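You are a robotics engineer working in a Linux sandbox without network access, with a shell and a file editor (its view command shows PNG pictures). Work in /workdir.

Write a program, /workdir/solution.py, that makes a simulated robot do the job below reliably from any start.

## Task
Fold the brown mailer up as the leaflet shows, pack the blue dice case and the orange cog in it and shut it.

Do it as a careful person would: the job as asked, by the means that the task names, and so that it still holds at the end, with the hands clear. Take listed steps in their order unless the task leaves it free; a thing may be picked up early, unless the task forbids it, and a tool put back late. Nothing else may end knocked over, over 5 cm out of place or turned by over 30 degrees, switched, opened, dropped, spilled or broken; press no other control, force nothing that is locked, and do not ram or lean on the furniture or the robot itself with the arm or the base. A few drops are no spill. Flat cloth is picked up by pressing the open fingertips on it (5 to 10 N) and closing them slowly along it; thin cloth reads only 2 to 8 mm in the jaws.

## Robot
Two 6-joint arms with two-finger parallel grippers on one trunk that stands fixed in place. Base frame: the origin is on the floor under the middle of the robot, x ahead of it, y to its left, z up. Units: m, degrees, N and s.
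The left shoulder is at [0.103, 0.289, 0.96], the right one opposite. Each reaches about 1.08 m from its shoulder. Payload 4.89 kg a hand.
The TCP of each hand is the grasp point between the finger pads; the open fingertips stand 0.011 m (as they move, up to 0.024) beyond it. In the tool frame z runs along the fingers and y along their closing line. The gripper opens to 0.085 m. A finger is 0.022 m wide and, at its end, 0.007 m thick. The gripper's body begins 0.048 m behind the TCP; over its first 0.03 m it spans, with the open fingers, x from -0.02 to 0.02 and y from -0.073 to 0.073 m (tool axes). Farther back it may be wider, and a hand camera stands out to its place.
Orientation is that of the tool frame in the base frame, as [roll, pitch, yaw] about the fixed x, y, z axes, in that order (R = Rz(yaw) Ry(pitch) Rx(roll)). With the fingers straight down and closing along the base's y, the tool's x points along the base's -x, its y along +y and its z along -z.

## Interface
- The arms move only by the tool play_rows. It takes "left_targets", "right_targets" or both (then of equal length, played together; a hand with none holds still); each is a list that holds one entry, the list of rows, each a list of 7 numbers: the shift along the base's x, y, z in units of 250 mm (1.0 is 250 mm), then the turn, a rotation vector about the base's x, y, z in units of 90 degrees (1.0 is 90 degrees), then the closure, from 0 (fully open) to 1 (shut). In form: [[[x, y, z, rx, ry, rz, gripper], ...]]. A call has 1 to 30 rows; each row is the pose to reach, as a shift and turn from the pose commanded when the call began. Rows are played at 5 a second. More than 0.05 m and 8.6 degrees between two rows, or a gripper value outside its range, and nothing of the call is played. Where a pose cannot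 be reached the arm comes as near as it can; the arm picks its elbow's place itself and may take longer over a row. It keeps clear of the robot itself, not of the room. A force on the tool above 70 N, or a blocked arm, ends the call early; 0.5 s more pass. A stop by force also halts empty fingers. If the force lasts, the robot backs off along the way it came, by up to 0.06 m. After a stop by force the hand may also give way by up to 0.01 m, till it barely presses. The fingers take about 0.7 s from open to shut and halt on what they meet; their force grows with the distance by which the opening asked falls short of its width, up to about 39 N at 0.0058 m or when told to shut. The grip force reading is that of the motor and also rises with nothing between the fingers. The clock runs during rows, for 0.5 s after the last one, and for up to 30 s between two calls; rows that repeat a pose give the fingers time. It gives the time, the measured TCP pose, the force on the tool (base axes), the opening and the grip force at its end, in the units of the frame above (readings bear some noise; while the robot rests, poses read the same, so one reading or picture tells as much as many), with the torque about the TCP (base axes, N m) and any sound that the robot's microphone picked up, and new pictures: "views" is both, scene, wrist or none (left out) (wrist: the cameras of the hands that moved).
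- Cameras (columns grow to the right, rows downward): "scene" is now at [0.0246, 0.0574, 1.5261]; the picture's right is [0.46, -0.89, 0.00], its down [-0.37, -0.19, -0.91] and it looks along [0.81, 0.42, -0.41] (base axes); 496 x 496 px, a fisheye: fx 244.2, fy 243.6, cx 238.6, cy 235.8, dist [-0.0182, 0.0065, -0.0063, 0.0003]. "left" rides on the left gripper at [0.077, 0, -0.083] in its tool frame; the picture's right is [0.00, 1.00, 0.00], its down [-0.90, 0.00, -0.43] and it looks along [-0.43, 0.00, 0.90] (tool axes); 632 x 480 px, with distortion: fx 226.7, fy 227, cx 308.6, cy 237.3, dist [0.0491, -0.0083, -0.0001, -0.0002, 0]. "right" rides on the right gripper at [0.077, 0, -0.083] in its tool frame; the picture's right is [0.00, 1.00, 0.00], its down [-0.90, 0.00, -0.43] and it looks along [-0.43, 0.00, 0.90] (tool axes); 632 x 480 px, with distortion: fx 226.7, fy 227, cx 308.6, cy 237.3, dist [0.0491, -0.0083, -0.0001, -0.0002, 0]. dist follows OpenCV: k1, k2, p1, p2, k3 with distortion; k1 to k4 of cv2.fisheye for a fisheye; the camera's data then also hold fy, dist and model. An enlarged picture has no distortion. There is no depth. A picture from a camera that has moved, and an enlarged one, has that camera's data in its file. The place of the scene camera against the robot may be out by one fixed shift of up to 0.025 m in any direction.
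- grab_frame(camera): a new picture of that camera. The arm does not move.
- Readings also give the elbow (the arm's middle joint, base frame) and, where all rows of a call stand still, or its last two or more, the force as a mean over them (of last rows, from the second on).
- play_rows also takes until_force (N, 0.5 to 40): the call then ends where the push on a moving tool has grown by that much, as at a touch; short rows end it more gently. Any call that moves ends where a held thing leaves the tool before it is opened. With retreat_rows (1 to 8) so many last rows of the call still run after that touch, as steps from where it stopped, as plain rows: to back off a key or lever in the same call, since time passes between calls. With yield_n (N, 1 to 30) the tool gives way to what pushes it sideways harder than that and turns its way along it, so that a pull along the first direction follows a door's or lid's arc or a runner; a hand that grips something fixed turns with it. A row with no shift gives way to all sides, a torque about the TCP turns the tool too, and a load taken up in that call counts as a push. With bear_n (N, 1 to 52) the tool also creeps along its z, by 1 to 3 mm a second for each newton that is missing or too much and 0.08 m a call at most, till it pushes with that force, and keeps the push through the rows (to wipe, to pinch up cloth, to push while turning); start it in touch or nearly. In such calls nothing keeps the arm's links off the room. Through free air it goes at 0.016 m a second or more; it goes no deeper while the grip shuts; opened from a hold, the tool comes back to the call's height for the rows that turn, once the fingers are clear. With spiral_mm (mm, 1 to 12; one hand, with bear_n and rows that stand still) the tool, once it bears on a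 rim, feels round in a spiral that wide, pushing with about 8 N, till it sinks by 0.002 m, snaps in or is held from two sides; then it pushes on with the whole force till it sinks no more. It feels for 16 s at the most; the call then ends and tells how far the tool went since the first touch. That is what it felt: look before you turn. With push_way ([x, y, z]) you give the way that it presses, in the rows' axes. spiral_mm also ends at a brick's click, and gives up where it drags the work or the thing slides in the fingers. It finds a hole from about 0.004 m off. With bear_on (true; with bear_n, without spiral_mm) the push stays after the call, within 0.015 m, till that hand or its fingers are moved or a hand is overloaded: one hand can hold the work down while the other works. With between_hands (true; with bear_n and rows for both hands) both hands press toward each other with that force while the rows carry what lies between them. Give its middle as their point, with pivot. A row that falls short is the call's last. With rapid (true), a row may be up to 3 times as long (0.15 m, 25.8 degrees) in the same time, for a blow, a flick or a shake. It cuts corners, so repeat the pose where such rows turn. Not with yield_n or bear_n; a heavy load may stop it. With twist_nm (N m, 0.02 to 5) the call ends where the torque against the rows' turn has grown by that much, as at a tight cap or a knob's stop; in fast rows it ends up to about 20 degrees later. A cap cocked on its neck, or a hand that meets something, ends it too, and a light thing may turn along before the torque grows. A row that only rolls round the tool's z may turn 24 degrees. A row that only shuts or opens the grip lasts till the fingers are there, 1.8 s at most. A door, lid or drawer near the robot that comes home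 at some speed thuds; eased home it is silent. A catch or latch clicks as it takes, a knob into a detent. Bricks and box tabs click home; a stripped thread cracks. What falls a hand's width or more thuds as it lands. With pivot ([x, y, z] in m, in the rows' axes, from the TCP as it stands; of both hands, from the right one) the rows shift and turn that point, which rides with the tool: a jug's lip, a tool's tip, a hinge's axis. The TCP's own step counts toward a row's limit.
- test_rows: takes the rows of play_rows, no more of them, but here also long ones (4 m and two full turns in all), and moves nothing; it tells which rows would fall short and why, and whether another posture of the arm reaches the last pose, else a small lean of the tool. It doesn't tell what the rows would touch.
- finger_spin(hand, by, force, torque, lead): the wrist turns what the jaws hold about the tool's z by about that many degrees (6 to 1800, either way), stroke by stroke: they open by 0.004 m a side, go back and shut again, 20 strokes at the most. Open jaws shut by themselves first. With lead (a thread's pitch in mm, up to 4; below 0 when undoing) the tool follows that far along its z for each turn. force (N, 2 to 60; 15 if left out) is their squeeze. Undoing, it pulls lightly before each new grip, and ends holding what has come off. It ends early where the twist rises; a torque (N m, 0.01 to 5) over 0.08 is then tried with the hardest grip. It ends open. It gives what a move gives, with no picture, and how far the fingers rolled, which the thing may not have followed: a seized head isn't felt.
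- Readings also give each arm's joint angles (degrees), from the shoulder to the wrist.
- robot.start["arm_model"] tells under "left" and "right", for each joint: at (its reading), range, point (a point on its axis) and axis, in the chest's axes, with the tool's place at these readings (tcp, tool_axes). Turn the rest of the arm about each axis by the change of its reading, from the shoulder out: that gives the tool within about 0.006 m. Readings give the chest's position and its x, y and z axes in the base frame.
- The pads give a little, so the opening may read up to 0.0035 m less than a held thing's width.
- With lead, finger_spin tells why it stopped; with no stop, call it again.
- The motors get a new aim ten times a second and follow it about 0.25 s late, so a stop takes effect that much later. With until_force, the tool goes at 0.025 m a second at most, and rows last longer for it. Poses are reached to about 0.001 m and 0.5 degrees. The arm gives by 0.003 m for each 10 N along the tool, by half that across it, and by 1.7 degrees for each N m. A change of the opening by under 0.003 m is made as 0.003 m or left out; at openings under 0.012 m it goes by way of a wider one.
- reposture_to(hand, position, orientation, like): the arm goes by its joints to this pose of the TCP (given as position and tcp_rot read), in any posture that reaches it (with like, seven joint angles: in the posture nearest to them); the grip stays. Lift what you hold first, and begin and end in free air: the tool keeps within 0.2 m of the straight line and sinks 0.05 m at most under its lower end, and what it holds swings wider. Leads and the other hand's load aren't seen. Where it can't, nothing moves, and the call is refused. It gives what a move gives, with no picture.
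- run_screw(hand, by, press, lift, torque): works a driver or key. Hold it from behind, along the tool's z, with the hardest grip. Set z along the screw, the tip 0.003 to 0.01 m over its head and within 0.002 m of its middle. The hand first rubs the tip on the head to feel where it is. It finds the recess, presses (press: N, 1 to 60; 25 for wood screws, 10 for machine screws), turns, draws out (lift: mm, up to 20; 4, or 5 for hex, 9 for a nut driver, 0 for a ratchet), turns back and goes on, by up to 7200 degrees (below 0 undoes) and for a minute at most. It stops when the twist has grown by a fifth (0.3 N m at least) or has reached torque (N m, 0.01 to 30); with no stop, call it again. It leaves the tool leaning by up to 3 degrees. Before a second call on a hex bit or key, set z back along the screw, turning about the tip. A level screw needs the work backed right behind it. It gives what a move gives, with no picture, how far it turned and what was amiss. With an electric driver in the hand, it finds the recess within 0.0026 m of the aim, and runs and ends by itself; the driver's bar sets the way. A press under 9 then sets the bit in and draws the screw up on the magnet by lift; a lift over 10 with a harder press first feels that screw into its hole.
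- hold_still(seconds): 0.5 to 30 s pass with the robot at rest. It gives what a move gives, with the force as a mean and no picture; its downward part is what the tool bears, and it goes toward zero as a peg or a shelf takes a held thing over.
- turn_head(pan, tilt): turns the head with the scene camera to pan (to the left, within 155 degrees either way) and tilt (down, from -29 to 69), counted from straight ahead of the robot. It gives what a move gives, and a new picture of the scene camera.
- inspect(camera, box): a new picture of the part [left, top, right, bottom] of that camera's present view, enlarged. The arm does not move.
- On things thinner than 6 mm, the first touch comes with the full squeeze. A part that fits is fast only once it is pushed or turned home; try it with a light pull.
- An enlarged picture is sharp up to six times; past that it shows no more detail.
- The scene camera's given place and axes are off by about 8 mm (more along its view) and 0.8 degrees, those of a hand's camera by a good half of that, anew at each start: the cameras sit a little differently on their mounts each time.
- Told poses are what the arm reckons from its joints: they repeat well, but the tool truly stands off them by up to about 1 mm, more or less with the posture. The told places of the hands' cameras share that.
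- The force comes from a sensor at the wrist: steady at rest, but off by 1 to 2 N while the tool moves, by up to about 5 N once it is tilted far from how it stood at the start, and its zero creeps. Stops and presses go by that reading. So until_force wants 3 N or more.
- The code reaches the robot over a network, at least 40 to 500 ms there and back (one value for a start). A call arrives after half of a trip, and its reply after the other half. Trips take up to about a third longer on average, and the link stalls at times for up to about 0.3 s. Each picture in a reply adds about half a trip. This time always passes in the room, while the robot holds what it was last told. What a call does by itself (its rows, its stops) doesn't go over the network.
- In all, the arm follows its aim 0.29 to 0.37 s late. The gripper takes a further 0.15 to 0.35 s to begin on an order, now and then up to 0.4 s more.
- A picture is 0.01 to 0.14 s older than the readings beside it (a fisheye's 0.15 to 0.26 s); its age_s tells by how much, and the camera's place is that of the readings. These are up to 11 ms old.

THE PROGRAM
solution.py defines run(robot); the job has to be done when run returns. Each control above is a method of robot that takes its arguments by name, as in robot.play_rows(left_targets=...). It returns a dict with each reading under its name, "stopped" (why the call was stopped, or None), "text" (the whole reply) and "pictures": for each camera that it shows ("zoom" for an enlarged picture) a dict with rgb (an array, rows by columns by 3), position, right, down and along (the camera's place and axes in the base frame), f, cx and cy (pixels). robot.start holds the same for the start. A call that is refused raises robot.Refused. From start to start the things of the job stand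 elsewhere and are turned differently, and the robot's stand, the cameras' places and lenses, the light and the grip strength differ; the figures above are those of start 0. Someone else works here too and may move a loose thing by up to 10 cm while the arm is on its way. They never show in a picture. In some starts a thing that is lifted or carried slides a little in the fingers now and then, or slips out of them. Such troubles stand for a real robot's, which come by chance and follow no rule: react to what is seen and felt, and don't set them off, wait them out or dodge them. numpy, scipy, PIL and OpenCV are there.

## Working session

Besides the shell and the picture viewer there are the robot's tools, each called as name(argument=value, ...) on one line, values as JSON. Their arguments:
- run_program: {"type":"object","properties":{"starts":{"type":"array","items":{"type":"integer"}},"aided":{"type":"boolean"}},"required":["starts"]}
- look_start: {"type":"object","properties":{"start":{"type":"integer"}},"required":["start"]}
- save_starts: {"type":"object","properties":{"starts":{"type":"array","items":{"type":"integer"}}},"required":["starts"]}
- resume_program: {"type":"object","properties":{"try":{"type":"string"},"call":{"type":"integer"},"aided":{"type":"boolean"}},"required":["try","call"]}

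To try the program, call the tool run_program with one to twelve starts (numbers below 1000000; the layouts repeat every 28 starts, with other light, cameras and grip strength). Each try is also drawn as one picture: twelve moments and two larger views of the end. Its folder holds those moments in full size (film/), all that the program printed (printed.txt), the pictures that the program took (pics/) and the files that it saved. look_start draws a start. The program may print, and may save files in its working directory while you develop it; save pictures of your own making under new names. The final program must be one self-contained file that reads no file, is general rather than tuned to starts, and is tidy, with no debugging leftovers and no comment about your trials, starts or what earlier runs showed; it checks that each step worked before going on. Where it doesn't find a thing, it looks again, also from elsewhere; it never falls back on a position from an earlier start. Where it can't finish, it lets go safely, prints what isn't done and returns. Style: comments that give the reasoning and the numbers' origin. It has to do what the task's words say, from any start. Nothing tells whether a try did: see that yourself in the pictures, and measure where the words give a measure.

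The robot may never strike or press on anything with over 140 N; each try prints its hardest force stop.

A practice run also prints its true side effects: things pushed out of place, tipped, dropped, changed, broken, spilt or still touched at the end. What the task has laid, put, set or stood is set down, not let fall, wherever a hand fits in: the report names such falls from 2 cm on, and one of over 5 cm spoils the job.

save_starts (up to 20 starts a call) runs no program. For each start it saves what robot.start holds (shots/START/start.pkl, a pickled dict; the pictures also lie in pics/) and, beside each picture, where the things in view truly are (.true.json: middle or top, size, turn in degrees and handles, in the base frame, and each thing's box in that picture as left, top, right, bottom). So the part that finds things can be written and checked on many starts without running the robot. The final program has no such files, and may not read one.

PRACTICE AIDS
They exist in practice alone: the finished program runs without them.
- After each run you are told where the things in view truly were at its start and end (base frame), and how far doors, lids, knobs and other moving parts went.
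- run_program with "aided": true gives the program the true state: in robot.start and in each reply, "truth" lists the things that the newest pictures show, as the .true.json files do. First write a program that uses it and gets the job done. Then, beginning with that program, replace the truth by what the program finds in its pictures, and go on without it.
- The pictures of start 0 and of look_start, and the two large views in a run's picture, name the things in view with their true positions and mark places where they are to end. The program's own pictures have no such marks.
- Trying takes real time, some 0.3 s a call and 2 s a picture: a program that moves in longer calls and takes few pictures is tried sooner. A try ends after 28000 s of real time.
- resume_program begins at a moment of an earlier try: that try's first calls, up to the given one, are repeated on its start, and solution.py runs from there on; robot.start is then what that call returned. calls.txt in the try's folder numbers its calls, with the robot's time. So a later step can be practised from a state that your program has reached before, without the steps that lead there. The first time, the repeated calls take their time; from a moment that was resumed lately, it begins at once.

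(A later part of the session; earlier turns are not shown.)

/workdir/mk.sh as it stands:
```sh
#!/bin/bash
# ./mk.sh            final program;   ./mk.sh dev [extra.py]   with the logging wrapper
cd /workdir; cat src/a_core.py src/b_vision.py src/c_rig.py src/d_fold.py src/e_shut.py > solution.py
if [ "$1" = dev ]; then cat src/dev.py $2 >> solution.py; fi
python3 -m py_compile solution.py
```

```bash
cd /workdir; cat src/d_fold.py
```

```text
# ------------------------------------------------------- the front and back walls

FRONT_WALL, BACK_WALL = -1, 1       # the sign of Y
LEADING_EDGE = (FINGER_HALF_WIDTH, 0, 0)    # of the fingertips, on the camera's side
TRAILING_EDGE = (-FINGER_HALF_WIDTH, 0, 0)


def wall_point(wall, x, angle, radius, inward=0.0):
    """A point on a long wall that stands at `angle`; the lid continues the back wall."""
    return vec(x, wall * (WALL_Y + radius * cos(angle) - inward * sin(angle)),
               CARD / 2 + radius * sin(angle) + inward * cos(angle))


def under_lid(angle):
    """The right fingertip under the tuck, reaching in from the side. The hand rights
    itself as the lid comes over."""
    x = np.interp(angle, (100, 130), (60, 30))
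    return To(wall_point(BACK_WALL, x, angle, 195, -13),
              lean(0, np.interp(angle, (80, 125), (56, 0))), 0)


def behind_back_wall(angle, radius, back=0, x=0):
    """The right fingertip on the back wall's outside, the hand leaning `back`."""
    return To(wall_point(BACK_WALL, x, angle, radius, -CARD / 2), lean(90, back), 0,
              by=LEADING_EDGE)


def before_front_wall(angle, x, press=0.0):
    """The right fingers' flank under the front wall's rim, from 65 degrees on the tip on
    its face. Low down the hand leans less, or its camera would meet the robot's plate."""
    turn = lean(FRONT, np.interp(angle, (30, 65), (15, 25)))
    if angle > 65:
        return To(wall_point(FRONT_WALL, x, angle, 50, -CARD / 2), turn, 0, by=TRAILING_EDGE)
    up_the_flank = np.interp(angle, (0, 65), (24, 15))
    return To(wall_point(FRONT_WALL, x, angle, WALL_HEIGHT, -CARD / 2) + (0, press, 0), turn, 0,
              by=np.add(TRAILING_EDGE, (0, 0, -up_the_flank)))


def seesaw(rig):
    """Press the overhanging front wall down, so that the lid rises and a finger gets under
    it. Then hold the floor and bend the back wall up. Returns whether the lid came along."""
    def on_front_wall(z):
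        return To((-25, -100, z), lean(180, 25), 0,
                  by=(-FINGER_HALF_WIDTH, FINGER_THICKNESS, 0))

    rig.go_both({'left': [on_front_wall(60), on_front_wall(8)],
                 'right': [To((200, 200, 110), lean(0, 35), 0), To((130, 245, 34), lean(0, 56))]},
                step=45)
    rig.go('left', [on_front_wall(-12)], step=3)
    rig.go('right', [To((60, 245, 32))], step=20)
    rig.go('left', [on_front_wall(0), on_front_wall(8)], step=4)
    rig.go('left', [on_front_wall(25), To((-45, 12, 45))], step=35)
    rig.go('left', [To((-45, 12, 10))], step=10)
    rig.bear_down('left', 30)
    rig.go('right', [under_lid(angle) for angle in range(20, 81, 10)], step=35)
    risen = rig.has_left(plane(np.arange(-125.0, -100, 4), np.arange(165.0, 190, 4), CARD))
    rig.go('right', [under_lid(angle) for angle in range(70, 29, -10)]
           + [under_lid(30).shifted(70, 0, 0), To((190, 150, 170), lean(0, 20))], step=45)
    return risen


def start_long_walls(rig):
    """Bend both long walls part of the way up, while the front wall overhangs."""
    for attempt in attempts(3, 'the back wall could not be raised'):
        push_to_edge(rig, AT_EDGE - 5 * attempt)
        risen = seesaw(rig)
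        if risen:
            # The flank presses 3 mm into the rim, for friction to take the wall along.
            beside = before_front_wall(0, 40, press=-12)
            rig.go('right', [To((150, -130, 110), beside.turn), beside.shifted(0, 0, 40), beside],
                   step=45)
            rig.go('right', [before_front_wall(angle, 40, 3) for angle in range(0, 31, 5)], step=6)
            rig.go('right', [before_front_wall(angle, 40, max(0, 6 - angle / 10))
                             for angle in range(40, 121, 10)], step=12)
            rig.go('right', [before_front_wall(angle, 40) for angle in (100, 80, 66)]
                   + [before_front_wall(66, 40).shifted(20, -25, 0), To((150, -130, 110))], step=25)
        rig.come_free('left', [To((-45, 12, 25)), To((-90, -5, 70)), To((-200, -5, 110))])
        if risen:
            return
        rig.stand_aside()


def crease_wall(rig, wall, on_wall):
    """Bend a long wall on to 157 degrees and keep it there, so that it comes to rest upright.

    The arm gives under the load, so the angle is read from where the fingertip really is.
    """
    asked = 166
    rig.go('right', [on_wall(angle) for angle in (147, 153, 159, asked)] + pause(1.6), step=6)
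    for _ in range(4):
        now = rig.at('right')
        _, y, z = now.tip + now.turn.apply(np.multiply(LEADING_EDGE, wall))
        reached = np.degrees(np.arctan2(z - CARD / 2, wall * y - WALL_Y)) - 0.7
        if reached > 155:
            break
        asked += min(6, 0.6 * (157 - reached))
        rig.go('right', [on_wall(asked)] + pause(1))
    rig.wait(3)
    return rig.force('right')[2]


def set_long_walls(rig):
    """Overbend the back wall, then the front wall; the left hand stands on its side strip."""
    rig.go('left', [To((-190, 0, 70), lean(180, 20, 180), 70), To((-180, 0, 13))])
    rig.bear_down('left', 35)

    # Low on the wall the finger would not get past the half-raised lid, so it first brings
    # the lid over, then slides down to the wall, which alone is to take the load.
    rig.go('right', [To((190, 150, 170), lean(0, 20), 0), under_lid(27).shifted(70, 0, 0),
                     under_lid(27)] + [under_lid(angle) for angle in range(45, 136, 10)], step=40)
    rig.go('right', [behind_back_wall(133, 170, 8, 20), behind_back_wall(130, 120, 20),
                     behind_back_wall(124, 52, 25)], step=35)
    rig.go('right', [behind_back_wall(130, 52, 25), behind_back_wall(136, 52, 20.5),
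                     behind_back_wall(142, 52, 16)], step=6)
    crease_wall(rig, BACK_WALL, lambda angle: behind_back_wall(angle, 52, 10))
    rig.go('right', [behind_back_wall(145, 52, 15), behind_back_wall(124, 52, 25),
                     behind_back_wall(126, 120, 20)]
           + [behind_back_wall(angle, 205) for angle in (126, 120, 110, 100, 90, 80)]
           + [behind_back_wall(80, 205).shifted(0, 10, 60)], step=35)

    start = before_front_wall(66, 0)
    rig.go('right', [To((200, 100, 260)), To((150, -130, 130), start.turn),
                     start.shifted(0, -35, 50), start.shifted(0, -35, -8)], step=45)
    rig.go('right', [before_front_wall(angle, 0) for angle in range(70, 141, 10)], step=12)
    crease_wall(rig, FRONT_WALL, lambda angle: before_front_wall(angle, 0))
    rig.go('right', [before_front_wall(angle, 0) for angle in range(150, 69, -20)]
           + [before_front_wall(70, 0).shifted(30, -20, 70), To((230, -60, 150), DOWN)], step=25)
    rig.come_free('left', [To((-185, 0, 30)), To((-230, -30, 150))])


# ------------------------------------------------------------ holding the mailer

def pinch_front_wall(rig, hand, height=9):
    """Take the front wall between the jaws, near the hand's own end. Their flat pads also
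    square the mailer to the hand."""
    side = SIDE[hand]
    turn = lean(90 - 90 * side, 12, 90 - 90 * side)
    x = side * (36 + 0.2 * height)
    rig.go(hand, [To((side * 65, -60, 115), turn, 40), To((x + side * 4, -57, height + 16)),
                  To((x, -WALL_Y, height), gap=14)], step=45)
    rig.go(hand, [To(gap=0)] + pause(0.4))


def hold(rig, hand, height=9, move_to=None):
    """Pinch the front wall, slide the mailer to a place if asked, and press it on the table."""
    for _ in attempts(3, 'the front wall could not be held'):
        pinch_front_wall(rig, hand, height)
        if move_to is not None:
            grip = rig.aimed_at(hand)
            rig.go(hand, [rig.base_to(move_to, grip.tip, grip.turn, 0)], step=20)
            rig.frame = move_to
        rig.bear_down(hand, 22)
        if rig.at(hand).tip[2] > height - 4:    # empty jaws would have sunk on
            return
        release(rig, hand)
        rig.locate_raised()


def release(rig, hand):
    side = SIDE[hand]
    rig.come_free(hand, [To(rig.at(hand).tip + (0, 0, 3)), To(gap=30)] + pause(0.4)
                  + [To((side * 65, -58, 115)), To((side * 230, -50, 150))])


# ------------------------------------------------------------------- the ears

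def fold_ear(rig, hand, wall):
    """Sweep an ear in to 165 degrees, after which it rests at about 90.

    The sweep begins at -55, since overbending a wall bends its ears back.
    """
    side = SIDE[hand]

    def on_ear(angle, clear=0):
        outward = vec(side * sin(angle), wall * cos(angle), 0)
        along = vec(side * cos(angle), -wall * sin(angle), 0)
        stages = (-30, 30, 100, 168)
        if wall == BACK_WALL:
            # The lid and its wing stand above this ear, so the hand leans round them.
            turn = lean_by(side, np.interp(angle, stages, (40, 44, 38, 8)),
                           np.interp(angle, stages, (28, 24, -15, -30)),
                           np.interp(angle, stages, (8, -4, -36, -85)))
            crease = vec(side * EAR_X, WALL_Y + CARD / 2, 9 + bulge(turn, (0, 0, 1)))
            half = bulge(turn, outward)
        else:
            # The fingers' flank does the pushing, and their backs are 2.5 mm thicker there.
            turn = lean_by(side, np.interp(angle, stages, (5, 10, 10, 10)), 0)
            crease = vec(side * EAR_X, -WALL_Y, 33)
            half = FINGER_HALF_WIDTH * abs(cos(angle)) + (FINGER_THICKNESS + 2.5) * abs(sin(angle))
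        return To(crease + 33 * along + (CARD / 2 + clear + half) * outward, turn, 0)

    if wall == BACK_WALL:
        start = on_ear(-55, 10)
        way = [To((side * 215, 40, 110), DOWN, 0), start.shifted(side * 90, 25, 55),
               start.shifted(side * 40, 25, 10), start.shifted(0, 10, 0), start]
    else:
        start = on_ear(-55, 8)
        way = [start.shifted(side * 30, 0, 70), start.shifted(0, 0, 40), start]
    rig.go(hand, way, step=45)
    rig.go(hand, [on_ear(angle) for angle in (*np.linspace(-55, 90, 11), *np.linspace(100, 165, 6))]
           + pause(2), step=12)
    rig.go(hand, [on_ear(165, 12)] + pause(0.6))
    rig.go(hand, [on_ear(angle) for angle in (140, 120, 90, 70)]
           + [on_ear(70).shifted(side * 50, 0, 60)], step=20)


def fold_ears(rig):
    rig.locate_raised()
    hold(rig, 'left', move_to=rig.table * level(0, WORK_DEPTH))
    for hand in ('right', 'left'):
        if hand == 'left':
            hold(rig, 'right')
            release(rig, 'left')
        rig.locate_raised(OTHER[hand])
        for wall in (BACK_WALL, FRONT_WALL):
            fold_ear(rig, hand, wall)


# ------------------------------------------------------------- the side walls

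def under_strip(side, angle, y):
    """A fingertip on the outside of a straight side strip that stands at `angle`."""
    radius = np.interp(angle, (12, 45), (112, 116))
    off = np.interp(angle, (12, 45), (10, CARD / 2))
    point = (side * (SIDE_X + radius * cos(angle) + off * sin(angle)), y,
             CARD / 2 + radius * sin(angle) - off * cos(angle))
    return To(point, lean_by(side, np.interp(angle, (50, 98), (50, 0)), 0), 0,
              by=(0, side * FINGER_THICKNESS, 0))


def get_under_strip(rig, hand):
    """The holding hand tips the mailer back by 25 degrees, which lifts the strip's front
    corner by 45 mm; this hand's finger goes under it. Returns whether the hold lasted."""
    side, holder = SIDE[hand], OTHER[hand]
    grip, heel = rig.at(holder).shifted(0, 0, -3), vec(0, WALL_Y + 1, 0)
    grip.turn = rig.aimed_at(holder).turn

    def tipped(angle):
        turn = about('x', -angle)
        return To(heel + turn.apply(grip.tip - heel), turn * grip.turn)

    under = under_strip(side, 14, -36)
    rig.go(hand, [To((side * 250, -36, 70), under.turn, 0), To((side * 248, -36, 9))], step=45)
    slipped = rig.go(holder, [tipped(angle) for angle in (0, 6, 12, 18, 25)], step=12,
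                     carrying=True)
    if not slipped:
        rig.go(hand, [To((side * 211, -36, 9))], step=15)
        slipped = rig.go_both({holder: [tipped(angle) for angle in (18, 12, 6, 0)],
                               hand: pause(0.6) + [under]}, step=12, carrying=True)
    if not slipped:
        rig.bear_down(holder, 22)
    return not slipped


def roll_strip(rig, hand):
    """Stand the strip up, roll its inner wall over and down, and squeeze it against the
    outer wall till the tabs drop into the floor. Returns whether they clicked."""
    side, y = SIDE[hand], -10
    outside = SIDE_X + CARD / 2

    def over_the_top(angle):
        """One finger on the inner wall, `angle` from upright; the other backs the outer wall."""
        top = min(90, 0.55 * angle)     # the 6.7 mm wide top takes this share of the bend
        x = SIDE_X - 6.7 * sin(top) - 48 * sin(angle) + CARD / 2 * cos(angle)
        z = 64.7 + 6.7 * cos(top) + 48 * cos(angle) + CARD / 2 * sin(angle)
        x += np.interp(angle, (80, 100), (FINGER_THICKNESS, 0))     # from the tip's outer edge on
        slack = np.interp(angle, (90, 130, 170), (12, 3, 0))
        gap = min(1, angle / 60) * (outside + slack - x)
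        return To((side * (x + gap / 2), y, z), DOWN, gap)

    def squeeze(inward, x, z):
        """The inner pad's lower edge at (x, z). The hand leans inward, so that this edge
        alone bears on the wall: a flat pad's friction would keep the tabs from dropping."""
        gap = (outside - x + 37 * sin(inward)) / cos(inward)        # the pads are 37 mm long
        return To((side * (x + gap / 2 * cos(inward)), y, z + gap / 2 * sin(inward)),
                  lean_by(side, -inward, 0), gap)

    rig.go(hand, [under_strip(side, angle, np.interp(angle, (30, 70), (-36, y)))
                  for angle in np.linspace(20, 98, 14)], step=16)
    rig.go(hand, [over_the_top(angle) for angle in (20, *range(30, 151, 15))], step=10)
    rig.heard = ''
    stroke = ((6, 63, 18), (12, 67, 12), (12, 71, 11), (12, 75, 11.5), (12, 79, 12), (10, 82, 12),
              (8, 85, 12), (5, 86.5, 12), (5, 86.5, 12), (5, 86.5, 10.5), (5, 86.5, 9))
    rig.go(hand, [squeeze(*stage) for stage in stroke] + pause(0.4), step=2)
    clicked = 'click' in rig.heard

    # Let go, and press the wall's top level.
    rig.go(hand, [To(turn=DOWN, gap=30), To(), To((side * 89.5, y, 80))], step=20)
    if clicked:
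        rig.go(hand, [To(gap=0)] + pause(0.4) + [To((side * 89.5, y, 71))])
        rig.go(hand, [To((side * 89.5, y, 58))], step=3, until_force=20)
    rig.go(hand, [To((side * 89.5, y, 95)), To((side * 230, -40, 150))])
    return clicked


def fold_side(rig, hand):
    """Fold and lock the side wall at this hand's end; the other hand already holds."""
    holder = OTHER[hand]
    for _ in attempts(4, f'no finger got under the {hand} side strip'):
        rig.locate_raised(holder)
        if get_under_strip(rig, hand):
            break
        rig.go(hand, [rig.aimed_at(hand).shifted(SIDE[hand] * 50, 0, 0)])
        release(rig, holder)
        rig.stand_aside()
        rig.locate_raised()
        hold(rig, holder, move_to=rig.table * level(0, WORK_DEPTH))
    rig.locate_raised(holder)
    if not roll_strip(rig, hand):
        raise Trouble(f'the tabs of the {hand} side wall did not click')
    rig.rolled.add(hand)


def fold_sides(rig):
    fold_side(rig, 'left')
    rig.locate_raised('right')
    hold(rig, 'left')
    release(rig, 'right')
    fold_side(rig, 'right')
    release(rig, 'left')
    rig.stand_aside()
```

```bash
cd /workdir; cat src/e_shut.py; cat src/dev.py
```

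```text
# -------------------------------------------------------------------- packing

HAND_Y = -4.0       # where the gripper fits between the front wall and the upright lid
CLEAR_X = 72.0      # things stay within this, out of the way of the lid's wings


def look_inside(rig, hand, thing):
    """The pose of a thing in the mailer, in the mailer's frame, or None."""
    rig.go(hand, [To((0, 0, 130), lean(FRONT, 5), OPEN)], step=45)
    pose = find_thing(rig.hand_view(hand), thing, rig.frame,
                      np.arange(-95.0, 95), np.arange(-60.0, 60), CARD)
    return None if pose is None else rig.frame.inv() * pose


def put_in(rig, thing, x):
    """Set a thing down in the mailer, at X = x. Returns the hand and where the thing lies."""
    turn = lean(FRONT, GRIP_LEAN)
    for _ in attempts(4, f'{thing.name} could not be put in'):
        rig.locate_raised()
        hand = pick(rig, thing)
        side = SIDE[hand]
        # It is carried low, and rises over the wall only at the end.
        if carry(rig, hand, thing, [rig.aimed_at(hand).shifted(0, 0, 15),
                                    To((side * 210, HAND_Y, 22), turn)]):
            rig.locate_raised(hand)
            if carry(rig, hand, thing, [To((side * 170, HAND_Y, 88), turn), To((x, HAND_Y, 88))]):
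                # It may have slid in the jaws.
                held = find_thing(rig.hand_view(hand), thing, rig.frame, np.arange(-95.0, 95),
                                  np.arange(-70.0, 60), 88 - GRIP_HEIGHT)
                slid = 0 if held is None else rig.frame.inv()(held.origin)[1] - HAND_Y
                place = To((x, HAND_Y + np.clip(-slid, -8, 6), CARD + GRIP_HEIGHT))
                rig.go(hand, [place.shifted(0, 0, 78)])
                if not rig.go(hand, [place.shifted(0, 0, 15)], step=5, until_force=8,
                              carrying=True):
                    set_down(rig, hand, place)
        let_go(rig, hand, thing.width + 6, rise=max(0, 110 - rig.at(hand).tip[2]))
        pose = look_inside(rig, hand, thing)
        if pose is not None:
            return hand, pose
        rig.stand_aside()


def half_extent(thing, pose):
    """Half of what a thing takes up along the mailer's X and Y."""
    if thing.round:
        return vec(thing.length, thing.width) / 2
    c, s = abs(cos(pose.yaw)), abs(sin(pose.yaw))
    return vec(thing.length * c + thing.width * s, thing.length * s + thing.width * c) / 2


def pack(rig):
    """The open gripper fits only near the box's middle. So the case is put there and pushed
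    to an end with the shut fingers, which makes room for the cog."""
    hand, case = put_in(rig, CASE, 0)
    for attempt in attempts(3, 'the dice case could not be pushed aside'):
        x, y, _ = case.origin
        side = np.sign(x) if abs(x) > 10 else SIDE[hand]
        half = half_extent(CASE, case)[0]
        if side * x + half > CLEAR_X - 7:
            break
        # The fingers' backs stand 13 mm out from their middle.
        y = np.clip(y, -12, 0)
        start = To((x - side * (half + 22), y, 110), lean(FRONT, GRIP_LEAN), 0)
        rig.go(hand, [start] + pause(0.6) + [start.shifted(0, 0, -75)])
        if not rig.go(hand, [start.shifted(0, 0, -99)], step=5, until_force=8):
            rig.go(hand, [To((side * (CLEAR_X - 2 * half - 13), y, 11))], step=5, until_force=8)
        rig.go(hand, [rig.aimed_at(hand).shifted(-side * 5, 0, 0),
                      rig.aimed_at(hand).shifted(-side * 5, 0, 100)])
        rig.stand_aside([hand])
        rig.locate_raised()
        case = look_inside(rig, hand, CASE)
        if case is None:
            raise Trouble('the dice case is no longer to be seen in the mailer')
    rig.stand_aside([hand])
    hand, _ = put_in(rig, COG, -side * 15)
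    rig.stand_aside([hand])


# -------------------------------------------------------------------- the lid

LID_HINGE = vec(0, WALL_Y, CARD / 2 + WALL_HEIGHT)


def fold_wing(rig, hand):
    """Sweep a wing of the upright lid in to 168 degrees, after which it rests at about 90."""
    side = SIDE[hand]

    def on_wing(angle, clear=0):
        outward = vec(side * sin(angle), cos(angle), 0)
        along = vec(side * cos(angle), -sin(angle), 0)
        turn = lean_by(side, 45, np.interp(angle, (0, 40, 120, 160), (12, 0, 0, -8)))
        off = CARD / 2 + clear + bulge(turn, outward)
        return To(vec(side * WING_X, WALL_Y, 90) + 30 * along + off * outward, turn, 0)

    start = on_wing(0, 10)
    rig.go(hand, [To((side * 200, 40, 150), start.turn, 0), start.shifted(side * 70, 0, 30), start],
           step=45)
    rig.go(hand, [on_wing(angle) for angle in (*range(0, 91, 15), *range(100, 169, 17))]
           + pause(3.6), step=12)
    rig.go(hand, [on_wing(angle) for angle in (140, 115, 90, 70)]
           + [on_wing(70).shifted(side * 70, 0, 50), To((side * 230, -20, 170))], step=20)


def fold_wings(rig):
    for hand in HANDS:
        holder = OTHER[hand]
        rig.locate_raised()
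        hold(rig, holder, height=38, move_to=rig.table * level(0, WORK_DEPTH))
        xs, zs = np.meshgrid(SIDE[hand] * np.arange(108.0, 128, 3), np.arange(112.0, 140, 3))
        for _ in attempts(3, f'the {hand} wing of the lid could not be folded'):
            rig.locate_raised(holder)
            fold_wing(rig, hand)
            if rig.has_left(np.stack([xs, np.full(xs.shape, WALL_Y), zs], axis=-1)):
                break
        release(rig, holder)


def lid_point(lid, radius):
    """On the outside of the lid, which is `lid` degrees from upright."""
    return LID_HINGE + (0, CARD / 2 * cos(lid) - radius * sin(lid),
                        CARD / 2 * sin(lid) + radius * cos(lid))


def tuck_point(lid, tuck, radius):
    """On the outside of the tuck, which is bent `tuck` degrees against the lid."""
    crease = LID_HINGE + (0, -LID_LENGTH * sin(lid), LID_LENGTH * cos(lid))
    return crease + lid_point(lid + tuck, radius) - LID_HINGE


def hold_end(rig, hand):
    """Stand one finger on a side wall's top, out of the lid's way."""
    side, gap = SIDE[hand], 30
    on_top = To((side * 91, 5, 72), lean_by(side, 42, 0), gap, by=(0, side * gap / 2, 0))
    rig.go(hand, [on_top.shifted(side * 30, 0, 48), on_top], step=45)
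    rig.bear_down(hand, 30)


def crease_tuck(rig, hand):
    """A push on the tuck's face would only tip the lid. A push down on its rim buckles the
    crease instead. The jaws stand askew, to meet the rim over 35 mm of Y."""
    side = SIDE[hand]

    def on_rim(lid, tuck, above=0):
        return To(tuck_point(lid, tuck, TUCK_LENGTH) + (0, 0, above),
                  lean(camera=FRONT + side * 30), 20)

    rig.go(hand, [To((side * 170, 20, 250), on_rim(0, 0).turn, 20), on_rim(0, 0, 25),
                  on_rim(0, 0, 4)], step=45)
    rig.go(hand, [on_rim(0, 0, -3), on_rim(4, 1.5, -3.5), on_rim(8, 4, -3.5)], step=5)
    rig.go(hand, [on_rim(10, 10, -8), on_rim(11, 20, -7), on_rim(12, 35, -5)], step=4)
    rig.go(hand, [on_rim(13, 50, -3), on_rim(14, 65, -3), on_rim(15, 76, -3)] + pause(2.4), step=8)
    rig.go(hand, [on_rim(10, 60), on_rim(5, 35, 10), on_rim(3, 30, 25)], step=15)


def close_lid(rig, hand):
    """The open jaws straddle lid and tuck, and so set both angles: the tuck has to be bent
    past 105 degrees when its rim passes the front wall. The rear finger presses the lid home."""
    gap, radius = 62, 34

    def jaws(point, forward, finger):
        """The front (-1) or the rear (1) pad's lower edge on a point."""
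        return To(point - finger * gap / 2 * vec(0, cos(forward), sin(forward)),
                  lean(FRONT, forward, 90 - 90 * SIDE[hand]), gap)

    def astride(lid, tuck):
        if lid + tuck < 90:     # the tuck still points up, so the tip's front edge touches
            return jaws(tuck_point(lid, tuck, radius + FINGER_THICKNESS)
                        + (0, FINGER_THICKNESS, 0), 0, -1)
        # The lean at which the rear finger just meets the lid.
        depth = radius * sin(tuck) + CARD / 2 * (1 - cos(tuck))
        return jaws(tuck_point(lid, tuck, radius),
                    max(0, lid - np.degrees(np.arccos(depth / gap))), -1)

    def on_lid(lid, at=58):
        return jaws(lid_point(lid, at), 11, 1)

    start = astride(2, 45)
    rig.go(hand, [start.shifted(0, 0, 45), start.shifted(0, 0, 12), start], step=12)
    stages = ((10, 50), (15, 60), (17, 72), (18, 85), (20, 100), (35, 107), (48, 111), (54, 113),
              (60, 113), (64, 112), (68, 110))
    rig.go(hand, [astride(*stage) for stage in stages] + pause(0.4), step=8)
    # The tuck is in. Sliding forward takes the front finger out over the front wall.
    rig.go(hand, [on_lid(70, 48), on_lid(72)], step=5)
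    rig.go(hand, [on_lid(lid) for lid in (77, 82, 86, 90, 93, 96)] + pause(2), step=4)
    rig.go(hand, [on_lid(80), on_lid(80).shifted(0, 0, 70), To((SIDE[hand] * 230, -20, 200))])


def lid_is_down(rig, hand):
    """Seen from one end, a lid that has sprung up hides the table beyond the other end."""
    side = SIDE[hand]
    rig.go(hand, [To((side * 200, 0, 170), lean(camera=90 - 90 * side), OPEN)], step=45)
    view = rig.hand_view(hand)
    corner = np.array([[lid_point(lid, radius) - (side * 80, 0, 0) for lid in range(74, 81)]
                       for radius in range(85, 101, 3)])
    colours = view.colours(rig.frame(corner))
    return is_table(colours).mean() > 0.7


def shut(rig):
    fold_wings(rig)
    rig.locate_raised()
    hold_end(rig, 'left')
    rig.locate_raised('left')
    crease_tuck(rig, 'right')
    close_lid(rig, 'right')
    leaving = rig.at('left')
    rig.come_free('left', [leaving.shifted(0, 0, 10), leaving.shifted(-60, 0, 80)])
    rig.stand_aside(['left'])
    rig.locate_raised()
    if not lid_is_down(rig, 'right'):
        raise Trouble('the lid does not stay shut')


# -------------------------------------------------------------------- the job

def fold(rig):
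    survey(rig)
    clear_space(rig)
    square_up(rig)
    start_long_walls(rig)
    rig.locate_raised()
    set_long_walls(rig)
    fold_ears(rig)
    fold_sides(rig)


def withdraw(rig):
    """Let go of whatever is held and take both hands clear."""
    for hand in HANDS:
        rig.aim[hand] = rig.measured(hand)
        let_go(rig, hand, min(OPEN, rig.width(hand) + 12), rise=60)
    rig.stand_aside()


def run(robot):
    rig = Rig(robot)
    to_do = [('folding the mailer', fold), ('packing it', pack), ('shutting it', shut)]
    try:
        while to_do:
            to_do[0][1](rig)
            to_do.pop(0)
        rig.stand_aside()
        print('The mailer is folded, packed and shut.')
    except (Trouble, robot.Refused) as trouble:
        print(f'Stopped, because {trouble}. Not done: {", ".join(name for name, _ in to_do)}.')
        try:
            withdraw(rig)
        except (Trouble, robot.Refused) as trouble:
            print(f'The hands could not be taken clear: {trouble}.')


# ======== development wrapper (not part of the final program)
import sys, json, pickle
_L=open('log.txt','w')
def _log(*a): print(*a,file=_L);_L.flush()
SNAP=set('seesaw start_long_walls crease_wall set_long_walls fold_ear get_under_strip roll_strip fold_wing crease_tuck close_lid hold'.split())
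_st={'aided':False,'rig':None,'n':0}
def _r(v,n=1): return np.round(v,n).tolist()
def _truth(o,label=''):
    T=o.get('truth') or [];rig=_st['rig']
    if not T or rig is None: return
    sh=lambda k:''.join(w[0] for w in k.split()).upper()
    A={sh(t['name'][13:]):t['now'] for t in T if 'now' in t}
    P=[f"{t['name'].split()[-1]}{_r(rig.frame.inv()(np.array(t['centre'])*1000),0)}/{wrap(t['yaw']-rig.frame.yaw):.0f}"+(f"/t{t['tilt']}" if t.get('tilt') else '') for t in T if t['name'] in('brown mailer',)+(('blue dice case','orange cog') if label!='snap' else ())]
    _log('     #',' '.join(f'{k}={v:.0f}' for k,v in sorted(A.items()) if abs(v)>=1),*P)
class _Proxy:
    def __init__(s,r): s.r=r;s.start=r.start;s.Refused=r.Refused
    def __getattr__(s,n):
        f=getattr(s.r,n)
        def g(**k):
            _st['n']+=1
            try: o=f(**k)
            except Exception as e: _log('   REFUSED',n,e);raise
            extra=[l for l in o['text'].split('\n') if l and not l.startswith(('left_','right_','chest','head','time_s','left joints','right joints'))]
            if extra and n in('play_rows','test_rows','hold_still'): _log('   !',[e[:170] for e in extra])
            if n in('inspect','grab_frame'): _st['last']=o;_log('   pic',_st['n'],n,k.get('camera'))
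            return o
        return g
def _caller():
    f=sys._getframe(2)
    while f.f_code.co_name in('go','go_both','bear_down','come_free','both','carry','_go','<lambda>'): f=f.f_back
    return f.f_code.co_name,f.f_lineno
_go0=Arms.go_both
def _go(s,ways,**k):
    _st['rig']=s;name,line=_caller();out=_go0(s,ways,**k)
    _log(f"{_st['n']} {name}:{line} t={s.reply['time_s']:.0f}",out or '',*[f"| {h[0]} {_r(s.at(h).tip)} F{_r(s.force(h))} w{s.width(h):.1f}" for h in ways])
    if _st['aided'] and name in SNAP:
        u,v=View(s.wide,s.bias).pixels(s.frame([[0,40,30]]));_st['n']+=1
        _truth(s.robot.r.inspect(camera='scene',box=[int(u[0]-62),int(v[0]-62),int(u[0]+62),int(v[0]+62)]),'snap')
    return out
Arms.go_both=_go
def _wrap(name,show):
    f=globals()[name]
    def g(*a,**k):
        out=f(*a,**k);_log('  >',name,show(a,out));return out
    globals()[name]=g
def _p(p): return None if p is None else (_r(p.origin),round(p.yaw,1))
for _n in('fit_mailer','find_table','search_mailer'): _wrap(_n,lambda a,o:_p(o))
def _thing(a,o):
    t=[t for t in _st['last'].get('truth') or [] if t['name'] in a[1].name]
    return a[1].name,_p(o),[(t['centre'],t['yaw'],t.get('tilt')) for t in t]
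_wrap('find_thing',_thing)
_wrap('calibrate_head',lambda a,o:(o,_r(a[0].bias(a[1].origin)-a[1].origin),_r(np.degrees(a[0].bias.turn.as_rotvec()),2)))
for _n in('crease_wall','lid_is_down','seesaw','roll_strip','get_under_strip'): _wrap(_n,lambda a,o:o)
_loc0=Rig.locate
def _loc(s,*a,**k):
    before=s.frame;_loc0(s,*a,**k);_log('  > locate moved',_p(before.inv()*s.frame));_truth(_st['last'])
Rig.locate=_loc
def _step(name):
    f=globals()[name]
    def g(rig,*a,**k):
        _log('==',name,a,'after call',_st['n'],'STATE',json.dumps([[*_r(p.origin,2),*_r(p.turn.as_rotvec(),6)] for p in(rig.frame,rig.table,rig.bias)]));return f(rig,*a,**k)
    globals()[name]=g
for _n in'survey clear_space square_up start_long_walls set_long_walls fold_ears fold_side pack shut'.split(): _step(_n)
def _restore(robot,state,rolled=()):
    rig=Rig(robot);rig.frame,rig.table,rig.bias=[Pose(v[:3],Rotation.from_rotvec(v[3:])) for v in state];rig.rolled=set(rolled)
    for h in HANDS:
        if rig.gap[h]<2.5: rig.gap[h]=0
    return rig
_run0=run
def run(robot):
    _st['aided']='truth' in robot.start
    try: (globals().get('experiment') or _run0)(_Proxy(robot))
    except Exception:
        import traceback;print(traceback.format_exc()[-900:]);_log(traceback.format_exc())
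```

```bash
cd /workdir; ./mk.sh dev && wc -l solution.py; git init -q 2>/dev/null; git add src mk.sh 2>/dev/null; git -c user.name=x -c user.email=x@x commit -qm "first full" 2>&1 | tail -1
```

```text
1549 solution.py
bash: line 120: git: command not found
```

run_program(starts=[5,1,0], aided=true)

```text
start 5: the program ran to its end; ended at 368 s after 208 calls; force stops 0; side effects: none; picture: runs/032_start5/film.png
truly, at the start (base frame, m): brown mailer middle [0.642, -0.033, 0.741], turned -90.0 degrees; blue dice case middle [0.807, -0.295, 0.749], turned -178.0 degrees; brown mailer inside top [0.646, -0.033, 0.743], turned -90.0 degrees; orange cog middle [0.825, 0.233, 0.748], turned 151.0 degrees; brown mailer right inner wall middle [0.641, -0.227, 0.741], turned to 0.0 degrees (shut 90.0, open 0.0); brown mailer right wall top middle [0.641, -0.193, 0.741], turned to 0.0 degrees (shut 90.0, open 0.0); brown mailer right back ear middle [0.726, -0.147, 0.741], turned to 0.0 degrees (shut 90.0, open 0.0); brown mailer right outer wall middle [0.641, -0.158, 0.741], turned to -0.0 degrees (shut 90.0, open 0.0); brown mailer right lid wing middle [0.811, -0.138, 0.741], turned to 0.0 degrees (shut 90.0, open 0.0); brown mailer right front ear middle [0.557, -0.146, 0.741], turned to -0.0 degrees (shut 90.0, open 0.0); brown mailer left inner wall middle [0.642, 0.161, 0.741], turned to 0.0 degrees (shut 90.0, open 0.0); brown mailer left wall top middle [0.642, 0.127, 0.741], turned to 0.0 degrees (shut 90.0, open 0.0); brown mailer left outer wall middle [0.642, 0.092, 0.741], turned to -0.0 degrees (shut 90.0, open 0.0); brown mailer left front ear middle [0.558, 0.081, 0.741], turned to -0.0 degrees (shut 90.0, open 0.0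); brown mailer left back ear middle [0.726, 0.081, 0.741], turned to 0.0 degrees (shut 90.0, open 0.0); brown mailer back wall middle [0.727, -0.033, 0.741], turned to -0.0 degrees (shut 90.0, open 0.0)
truly, at the end (base frame, m): brown mailer middle [0.577, 0.002, 0.741], turned -91.0 degrees; blue dice case middle [0.694, -0.445, 0.749], turned -180.0 degrees; brown mailer inside top [0.581, 0.002, 0.743], turned -91.0 degrees; orange cog middle [0.696, 0.444, 0.748], turned 153.0 degrees; brown mailer right inner wall middle [0.575, -0.193, 0.742], turned to -0.0 degrees (shut 90.0, open 0.0); brown mailer left inner wall middle [0.579, 0.196, 0.746], turned to -0.4 degrees (shut 90.0, open 0.0); brown mailer right wall top middle [0.576, -0.158, 0.742], turned to 0.0 degrees (shut 90.0, open 0.0); brown mailer right lid wing middle [0.642, -0.104, 0.857], turned to 0.0 degrees (shut 90.0, open 0.0); brown mailer left wall top middle [0.579, 0.161, 0.745], turned to -0.7 degrees (shut 90.0, open 0.0); brown mailer left lid wing middle [0.644, 0.106, 0.857], turned to 0.0 degrees (shut 90.0, open 0.0)
truly, parts that move: brown mailer right inner wall turns from 90 (shut) to 0 (open) degrees: 0 at the start, 0 to 0 on the way, -0 at the end; brown mailer right wall top turns from 90 (shut) to 0 (open) degrees: 0 at the start, 0 to 0 on the way, 0 at the end; brown mailer right back ear turns from 90 (shut) to 0 (open) degrees: 0 at the start, -75.3 to 163.6 on the way, 93.4 at the end; brown mailer right outer wall turns from 90 (shut) to 0 (open) degrees: -0 at the start, -0 to 0.1 on the way, 0 at the end; brown mailer right lid wing turns from 90 (shut) to 0 (open) degrees: 0 at the start, 0 to 0 on the way, 0 at the end; brown mailer right front ear turns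 from 90 (shut) to 0 (open) degrees: -0 at the start, -73.5 to 161.2 on the way, 90.3 at the end; brown mailer left inner wall turns from 90 (shut) to 0 (open) degrees: 0 at the start, -0.4 to 5.5 on the way, -0.4 at the end; brown mailer left wall top turns from 90 (shut) to 0 (open) degrees: 0 at the start, -0.7 to 6.1 on the way, -0.7 at the end
Stopped, because the tabs of the left side wall did not click. Not done: folding the mailer, packing it, shutting it.

start 1: the program ran to its end; ended at 156 s after 100 calls; force stops 0; side effects: none; picture: runs/032_start1/film.png
truly, at the start (base frame, m): brown mailer middle [0.577, 0.014, 0.741], turned 133.0 degrees; blue dice case middle [0.752, -0.289, 0.749], turned 148.0 degrees; brown mailer inside top [0.574, 0.012, 0.743], turned 133.0 degrees; orange cog middle [0.555, 0.327, 0.748], turned 54.0 degrees; brown mailer left lid wing middle [0.524, -0.178, 0.741], turned to 0.0 degrees (shut 90.0, open 0.0); brown mailer left back ear middle [0.592, -0.126, 0.741], turned to 0.0 degrees (shut 90.0, open 0.0); brown mailer lid middle [0.453, -0.101, 0.741], turned to -0.0 degrees (shut 90.0, open 0.0); brown mailer back wall middle [0.514, -0.044, 0.741], turned to -0.0 degrees (shut 90.0, open 0.0); brown mailer tuck flap middle [0.394, -0.155, 0.741], turned to -0.0 degrees (shut 90.0, open 0.0); brown mailer left outer wall middle [0.662, -0.077, 0.741], turned to -0.0 degrees (shut 90.0, open 0.0); brown mailer left wall top middle [0.685, -0.103, 0.741], turned to 0.0 degrees (shut 90.0, open 0.0); brown mailer left inner wall middle [0.709, -0.128, 0.741], turned to 0.0 degrees (shut 90.0, open 0.0); brown mailer right front ear middle [0.561, 0.155, 0.741], turned to -0.0 degrees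 (shut 90.0, open 0.0); brown mailer right lid wing middle [0.381, -0.024, 0.741], turned to 0.0 degrees (shut 90.0, open 0.0); brown mailer right back ear middle [0.438, 0.041, 0.741], turned to 0.0 degrees (shut 90.0, open 0.0); brown mailer left front ear middle [0.716, -0.012, 0.741], turned to -0.0 degrees (shut 90.0, open 0.0)
truly, at the end (base frame, m): brown mailer middle [0.408, 0.015, 0.742], turned -94.0 degrees; blue dice case middle [0.585, -0.448, 0.749], turned 179.0 degrees; brown mailer inside top [0.412, 0.014, 0.743], turned -94.0 degrees; orange cog middle [0.595, 0.443, 0.748], turned 54.0 degrees; brown mailer left inner wall middle [0.421, 0.208, 0.742], turned to 0.0 degrees (shut 90.0, open 0.0); brown mailer right inner wall middle [0.394, -0.179, 0.742], turned to 0.0 degrees (shut 90.0, open 0.0); brown mailer left wall top middle [0.419, 0.174, 0.742], turned to 0.0 degrees (shut 90.0, open 0.0); brown mailer right wall top middle [0.397, -0.145, 0.742], turned to 0.2 degrees (shut 90.0, open 0.0); brown mailer left outer wall middle [0.417, 0.139, 0.742], turned to -0.0 degrees (shut 90.0, open 0.0)
truly, parts that move: brown mailer left lid wing turns from 90 (shut) to 0 (open) degrees: 0 at the start, 0 to 0 on the way, 0 at the end; brown mailer left back ear turns from 90 (shut) to 0 (open) degrees: 0 at the start, 0 to 0.2 on the way, 0.2 at the end; brown mailer lid turns from 90 (shut) to 0 (open) degrees: -0 at the start, -0 to -0 on the way, -0 at the end; brown mailer back wall turns from 90 (shut) to 0 (open) degrees: -0 at the start, -0 to -0 on the way, -0 at the end; brown mailer tuck flap turns from 90 (shut) to 0 (open) degrees: -0 at the start, -0 to -0 on the way, 0 at the end; brown mailer left outer wall turns from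 90 (shut) to 0 (open) degrees: -0 at the start, -0 to -0 on the way, -0 at the end; brown mailer left wall top turns from 90 (shut) to 0 (open) degrees: 0 at the start, 0 to 0 on the way, 0 at the end; brown mailer left inner wall turns from 90 (shut) to 0 (open) degrees: 0 at the start, 0 to 0 on the way, 0 at the end
Stopped, because the blank could not be slid to the edge. Not done: folding the mailer, packing it, shutting it.

start 0: the program ran to its end; ended at 332 s after 208 calls; force stops 0; side effects: none; picture: runs/032_start0/film.png
truly, at the start (base frame, m): brown mailer middle [0.766, 0.132, 0.741], turned 18.0 degrees; blue dice case middle [0.874, -0.245, 0.749], turned -152.0 degrees; brown mailer inside top [0.765, 0.136, 0.743], turned 18.0 degrees; orange cog middle [0.847, 0.447, 0.748], turned 31.0 degrees; brown mailer tuck flap middle [0.69, 0.37, 0.741], turned to -0.0 degrees (shut 90.0, open 0.0); brown mailer left lid wing middle [0.614, 0.262, 0.741], turned to 0.0 degrees (shut 90.0, open 0.0); brown mailer lid middle [0.715, 0.293, 0.741], turned to -0.0 degrees (shut 90.0, open 0.0); brown mailer right lid wing middle [0.815, 0.326, 0.741], turned to 0.0 degrees (shut 90.0, open 0.0); brown mailer back wall middle [0.74, 0.214, 0.741], turned to -0.0 degrees (shut 90.0, open 0.0); brown mailer left back ear middle [0.632, 0.178, 0.741], turned to 0.0 degrees (shut 90.0, open 0.0)
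truly, at the end (base frame, m): brown mailer middle [0.678, 0.003, 0.741], turned -88.0 degrees; blue dice case middle [0.789, -0.445, 0.749], turned 180.0 degrees; brown mailer inside top [0.682, 0.003, 0.743], turned -88.0 degrees; orange cog middle [0.847, 0.447, 0.748], turned 31.0 degrees
truly, parts that move: brown mailer tuck flap turns from 90 (shut) to 0 (open) degrees: -0 at the start, -0 to 2.4 on the way, 1 at the end; brown mailer left lid wing turns from 90 (shut) to 0 (open) degrees: 0 at the start, 0 to 0 on the way, 0 at the end; brown mailer lid turns from 90 (shut) to 0 (open) degrees: -0 at the start, -1.4 to 10.8 on the way, 0.7 at the end; brown mailer right lid wing turns from 90 (shut) to 0 (open) degrees: 0 at the start, 0 to 0.1 on the way, 0.1 at the end; brown mailer back wall turns from 90 (shut) to 0 (open) degrees: -0 at the start, -0.3 to 162 on the way, 84.2 at the end; brown mailer left back ear turns from 90 (shut) to 0 (open) degrees: 0 at the start, -76.7 to 163.7 on the way, 92.3 at the end; brown mailer left outer wall turns from 90 (shut) to 0 (open) degrees: -0 at the start, -0 to 11.2 on the way, 3.5 at the end; brown mailer left wall top turns from 90 (shut) to 0 (open) degrees: -0 at the start, -1.1 to 6.5 on the way, -1.1 at the end
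Stopped, because the tabs of the left side wall did not click. Not done: folding the mailer, packing it, shutting it.
```

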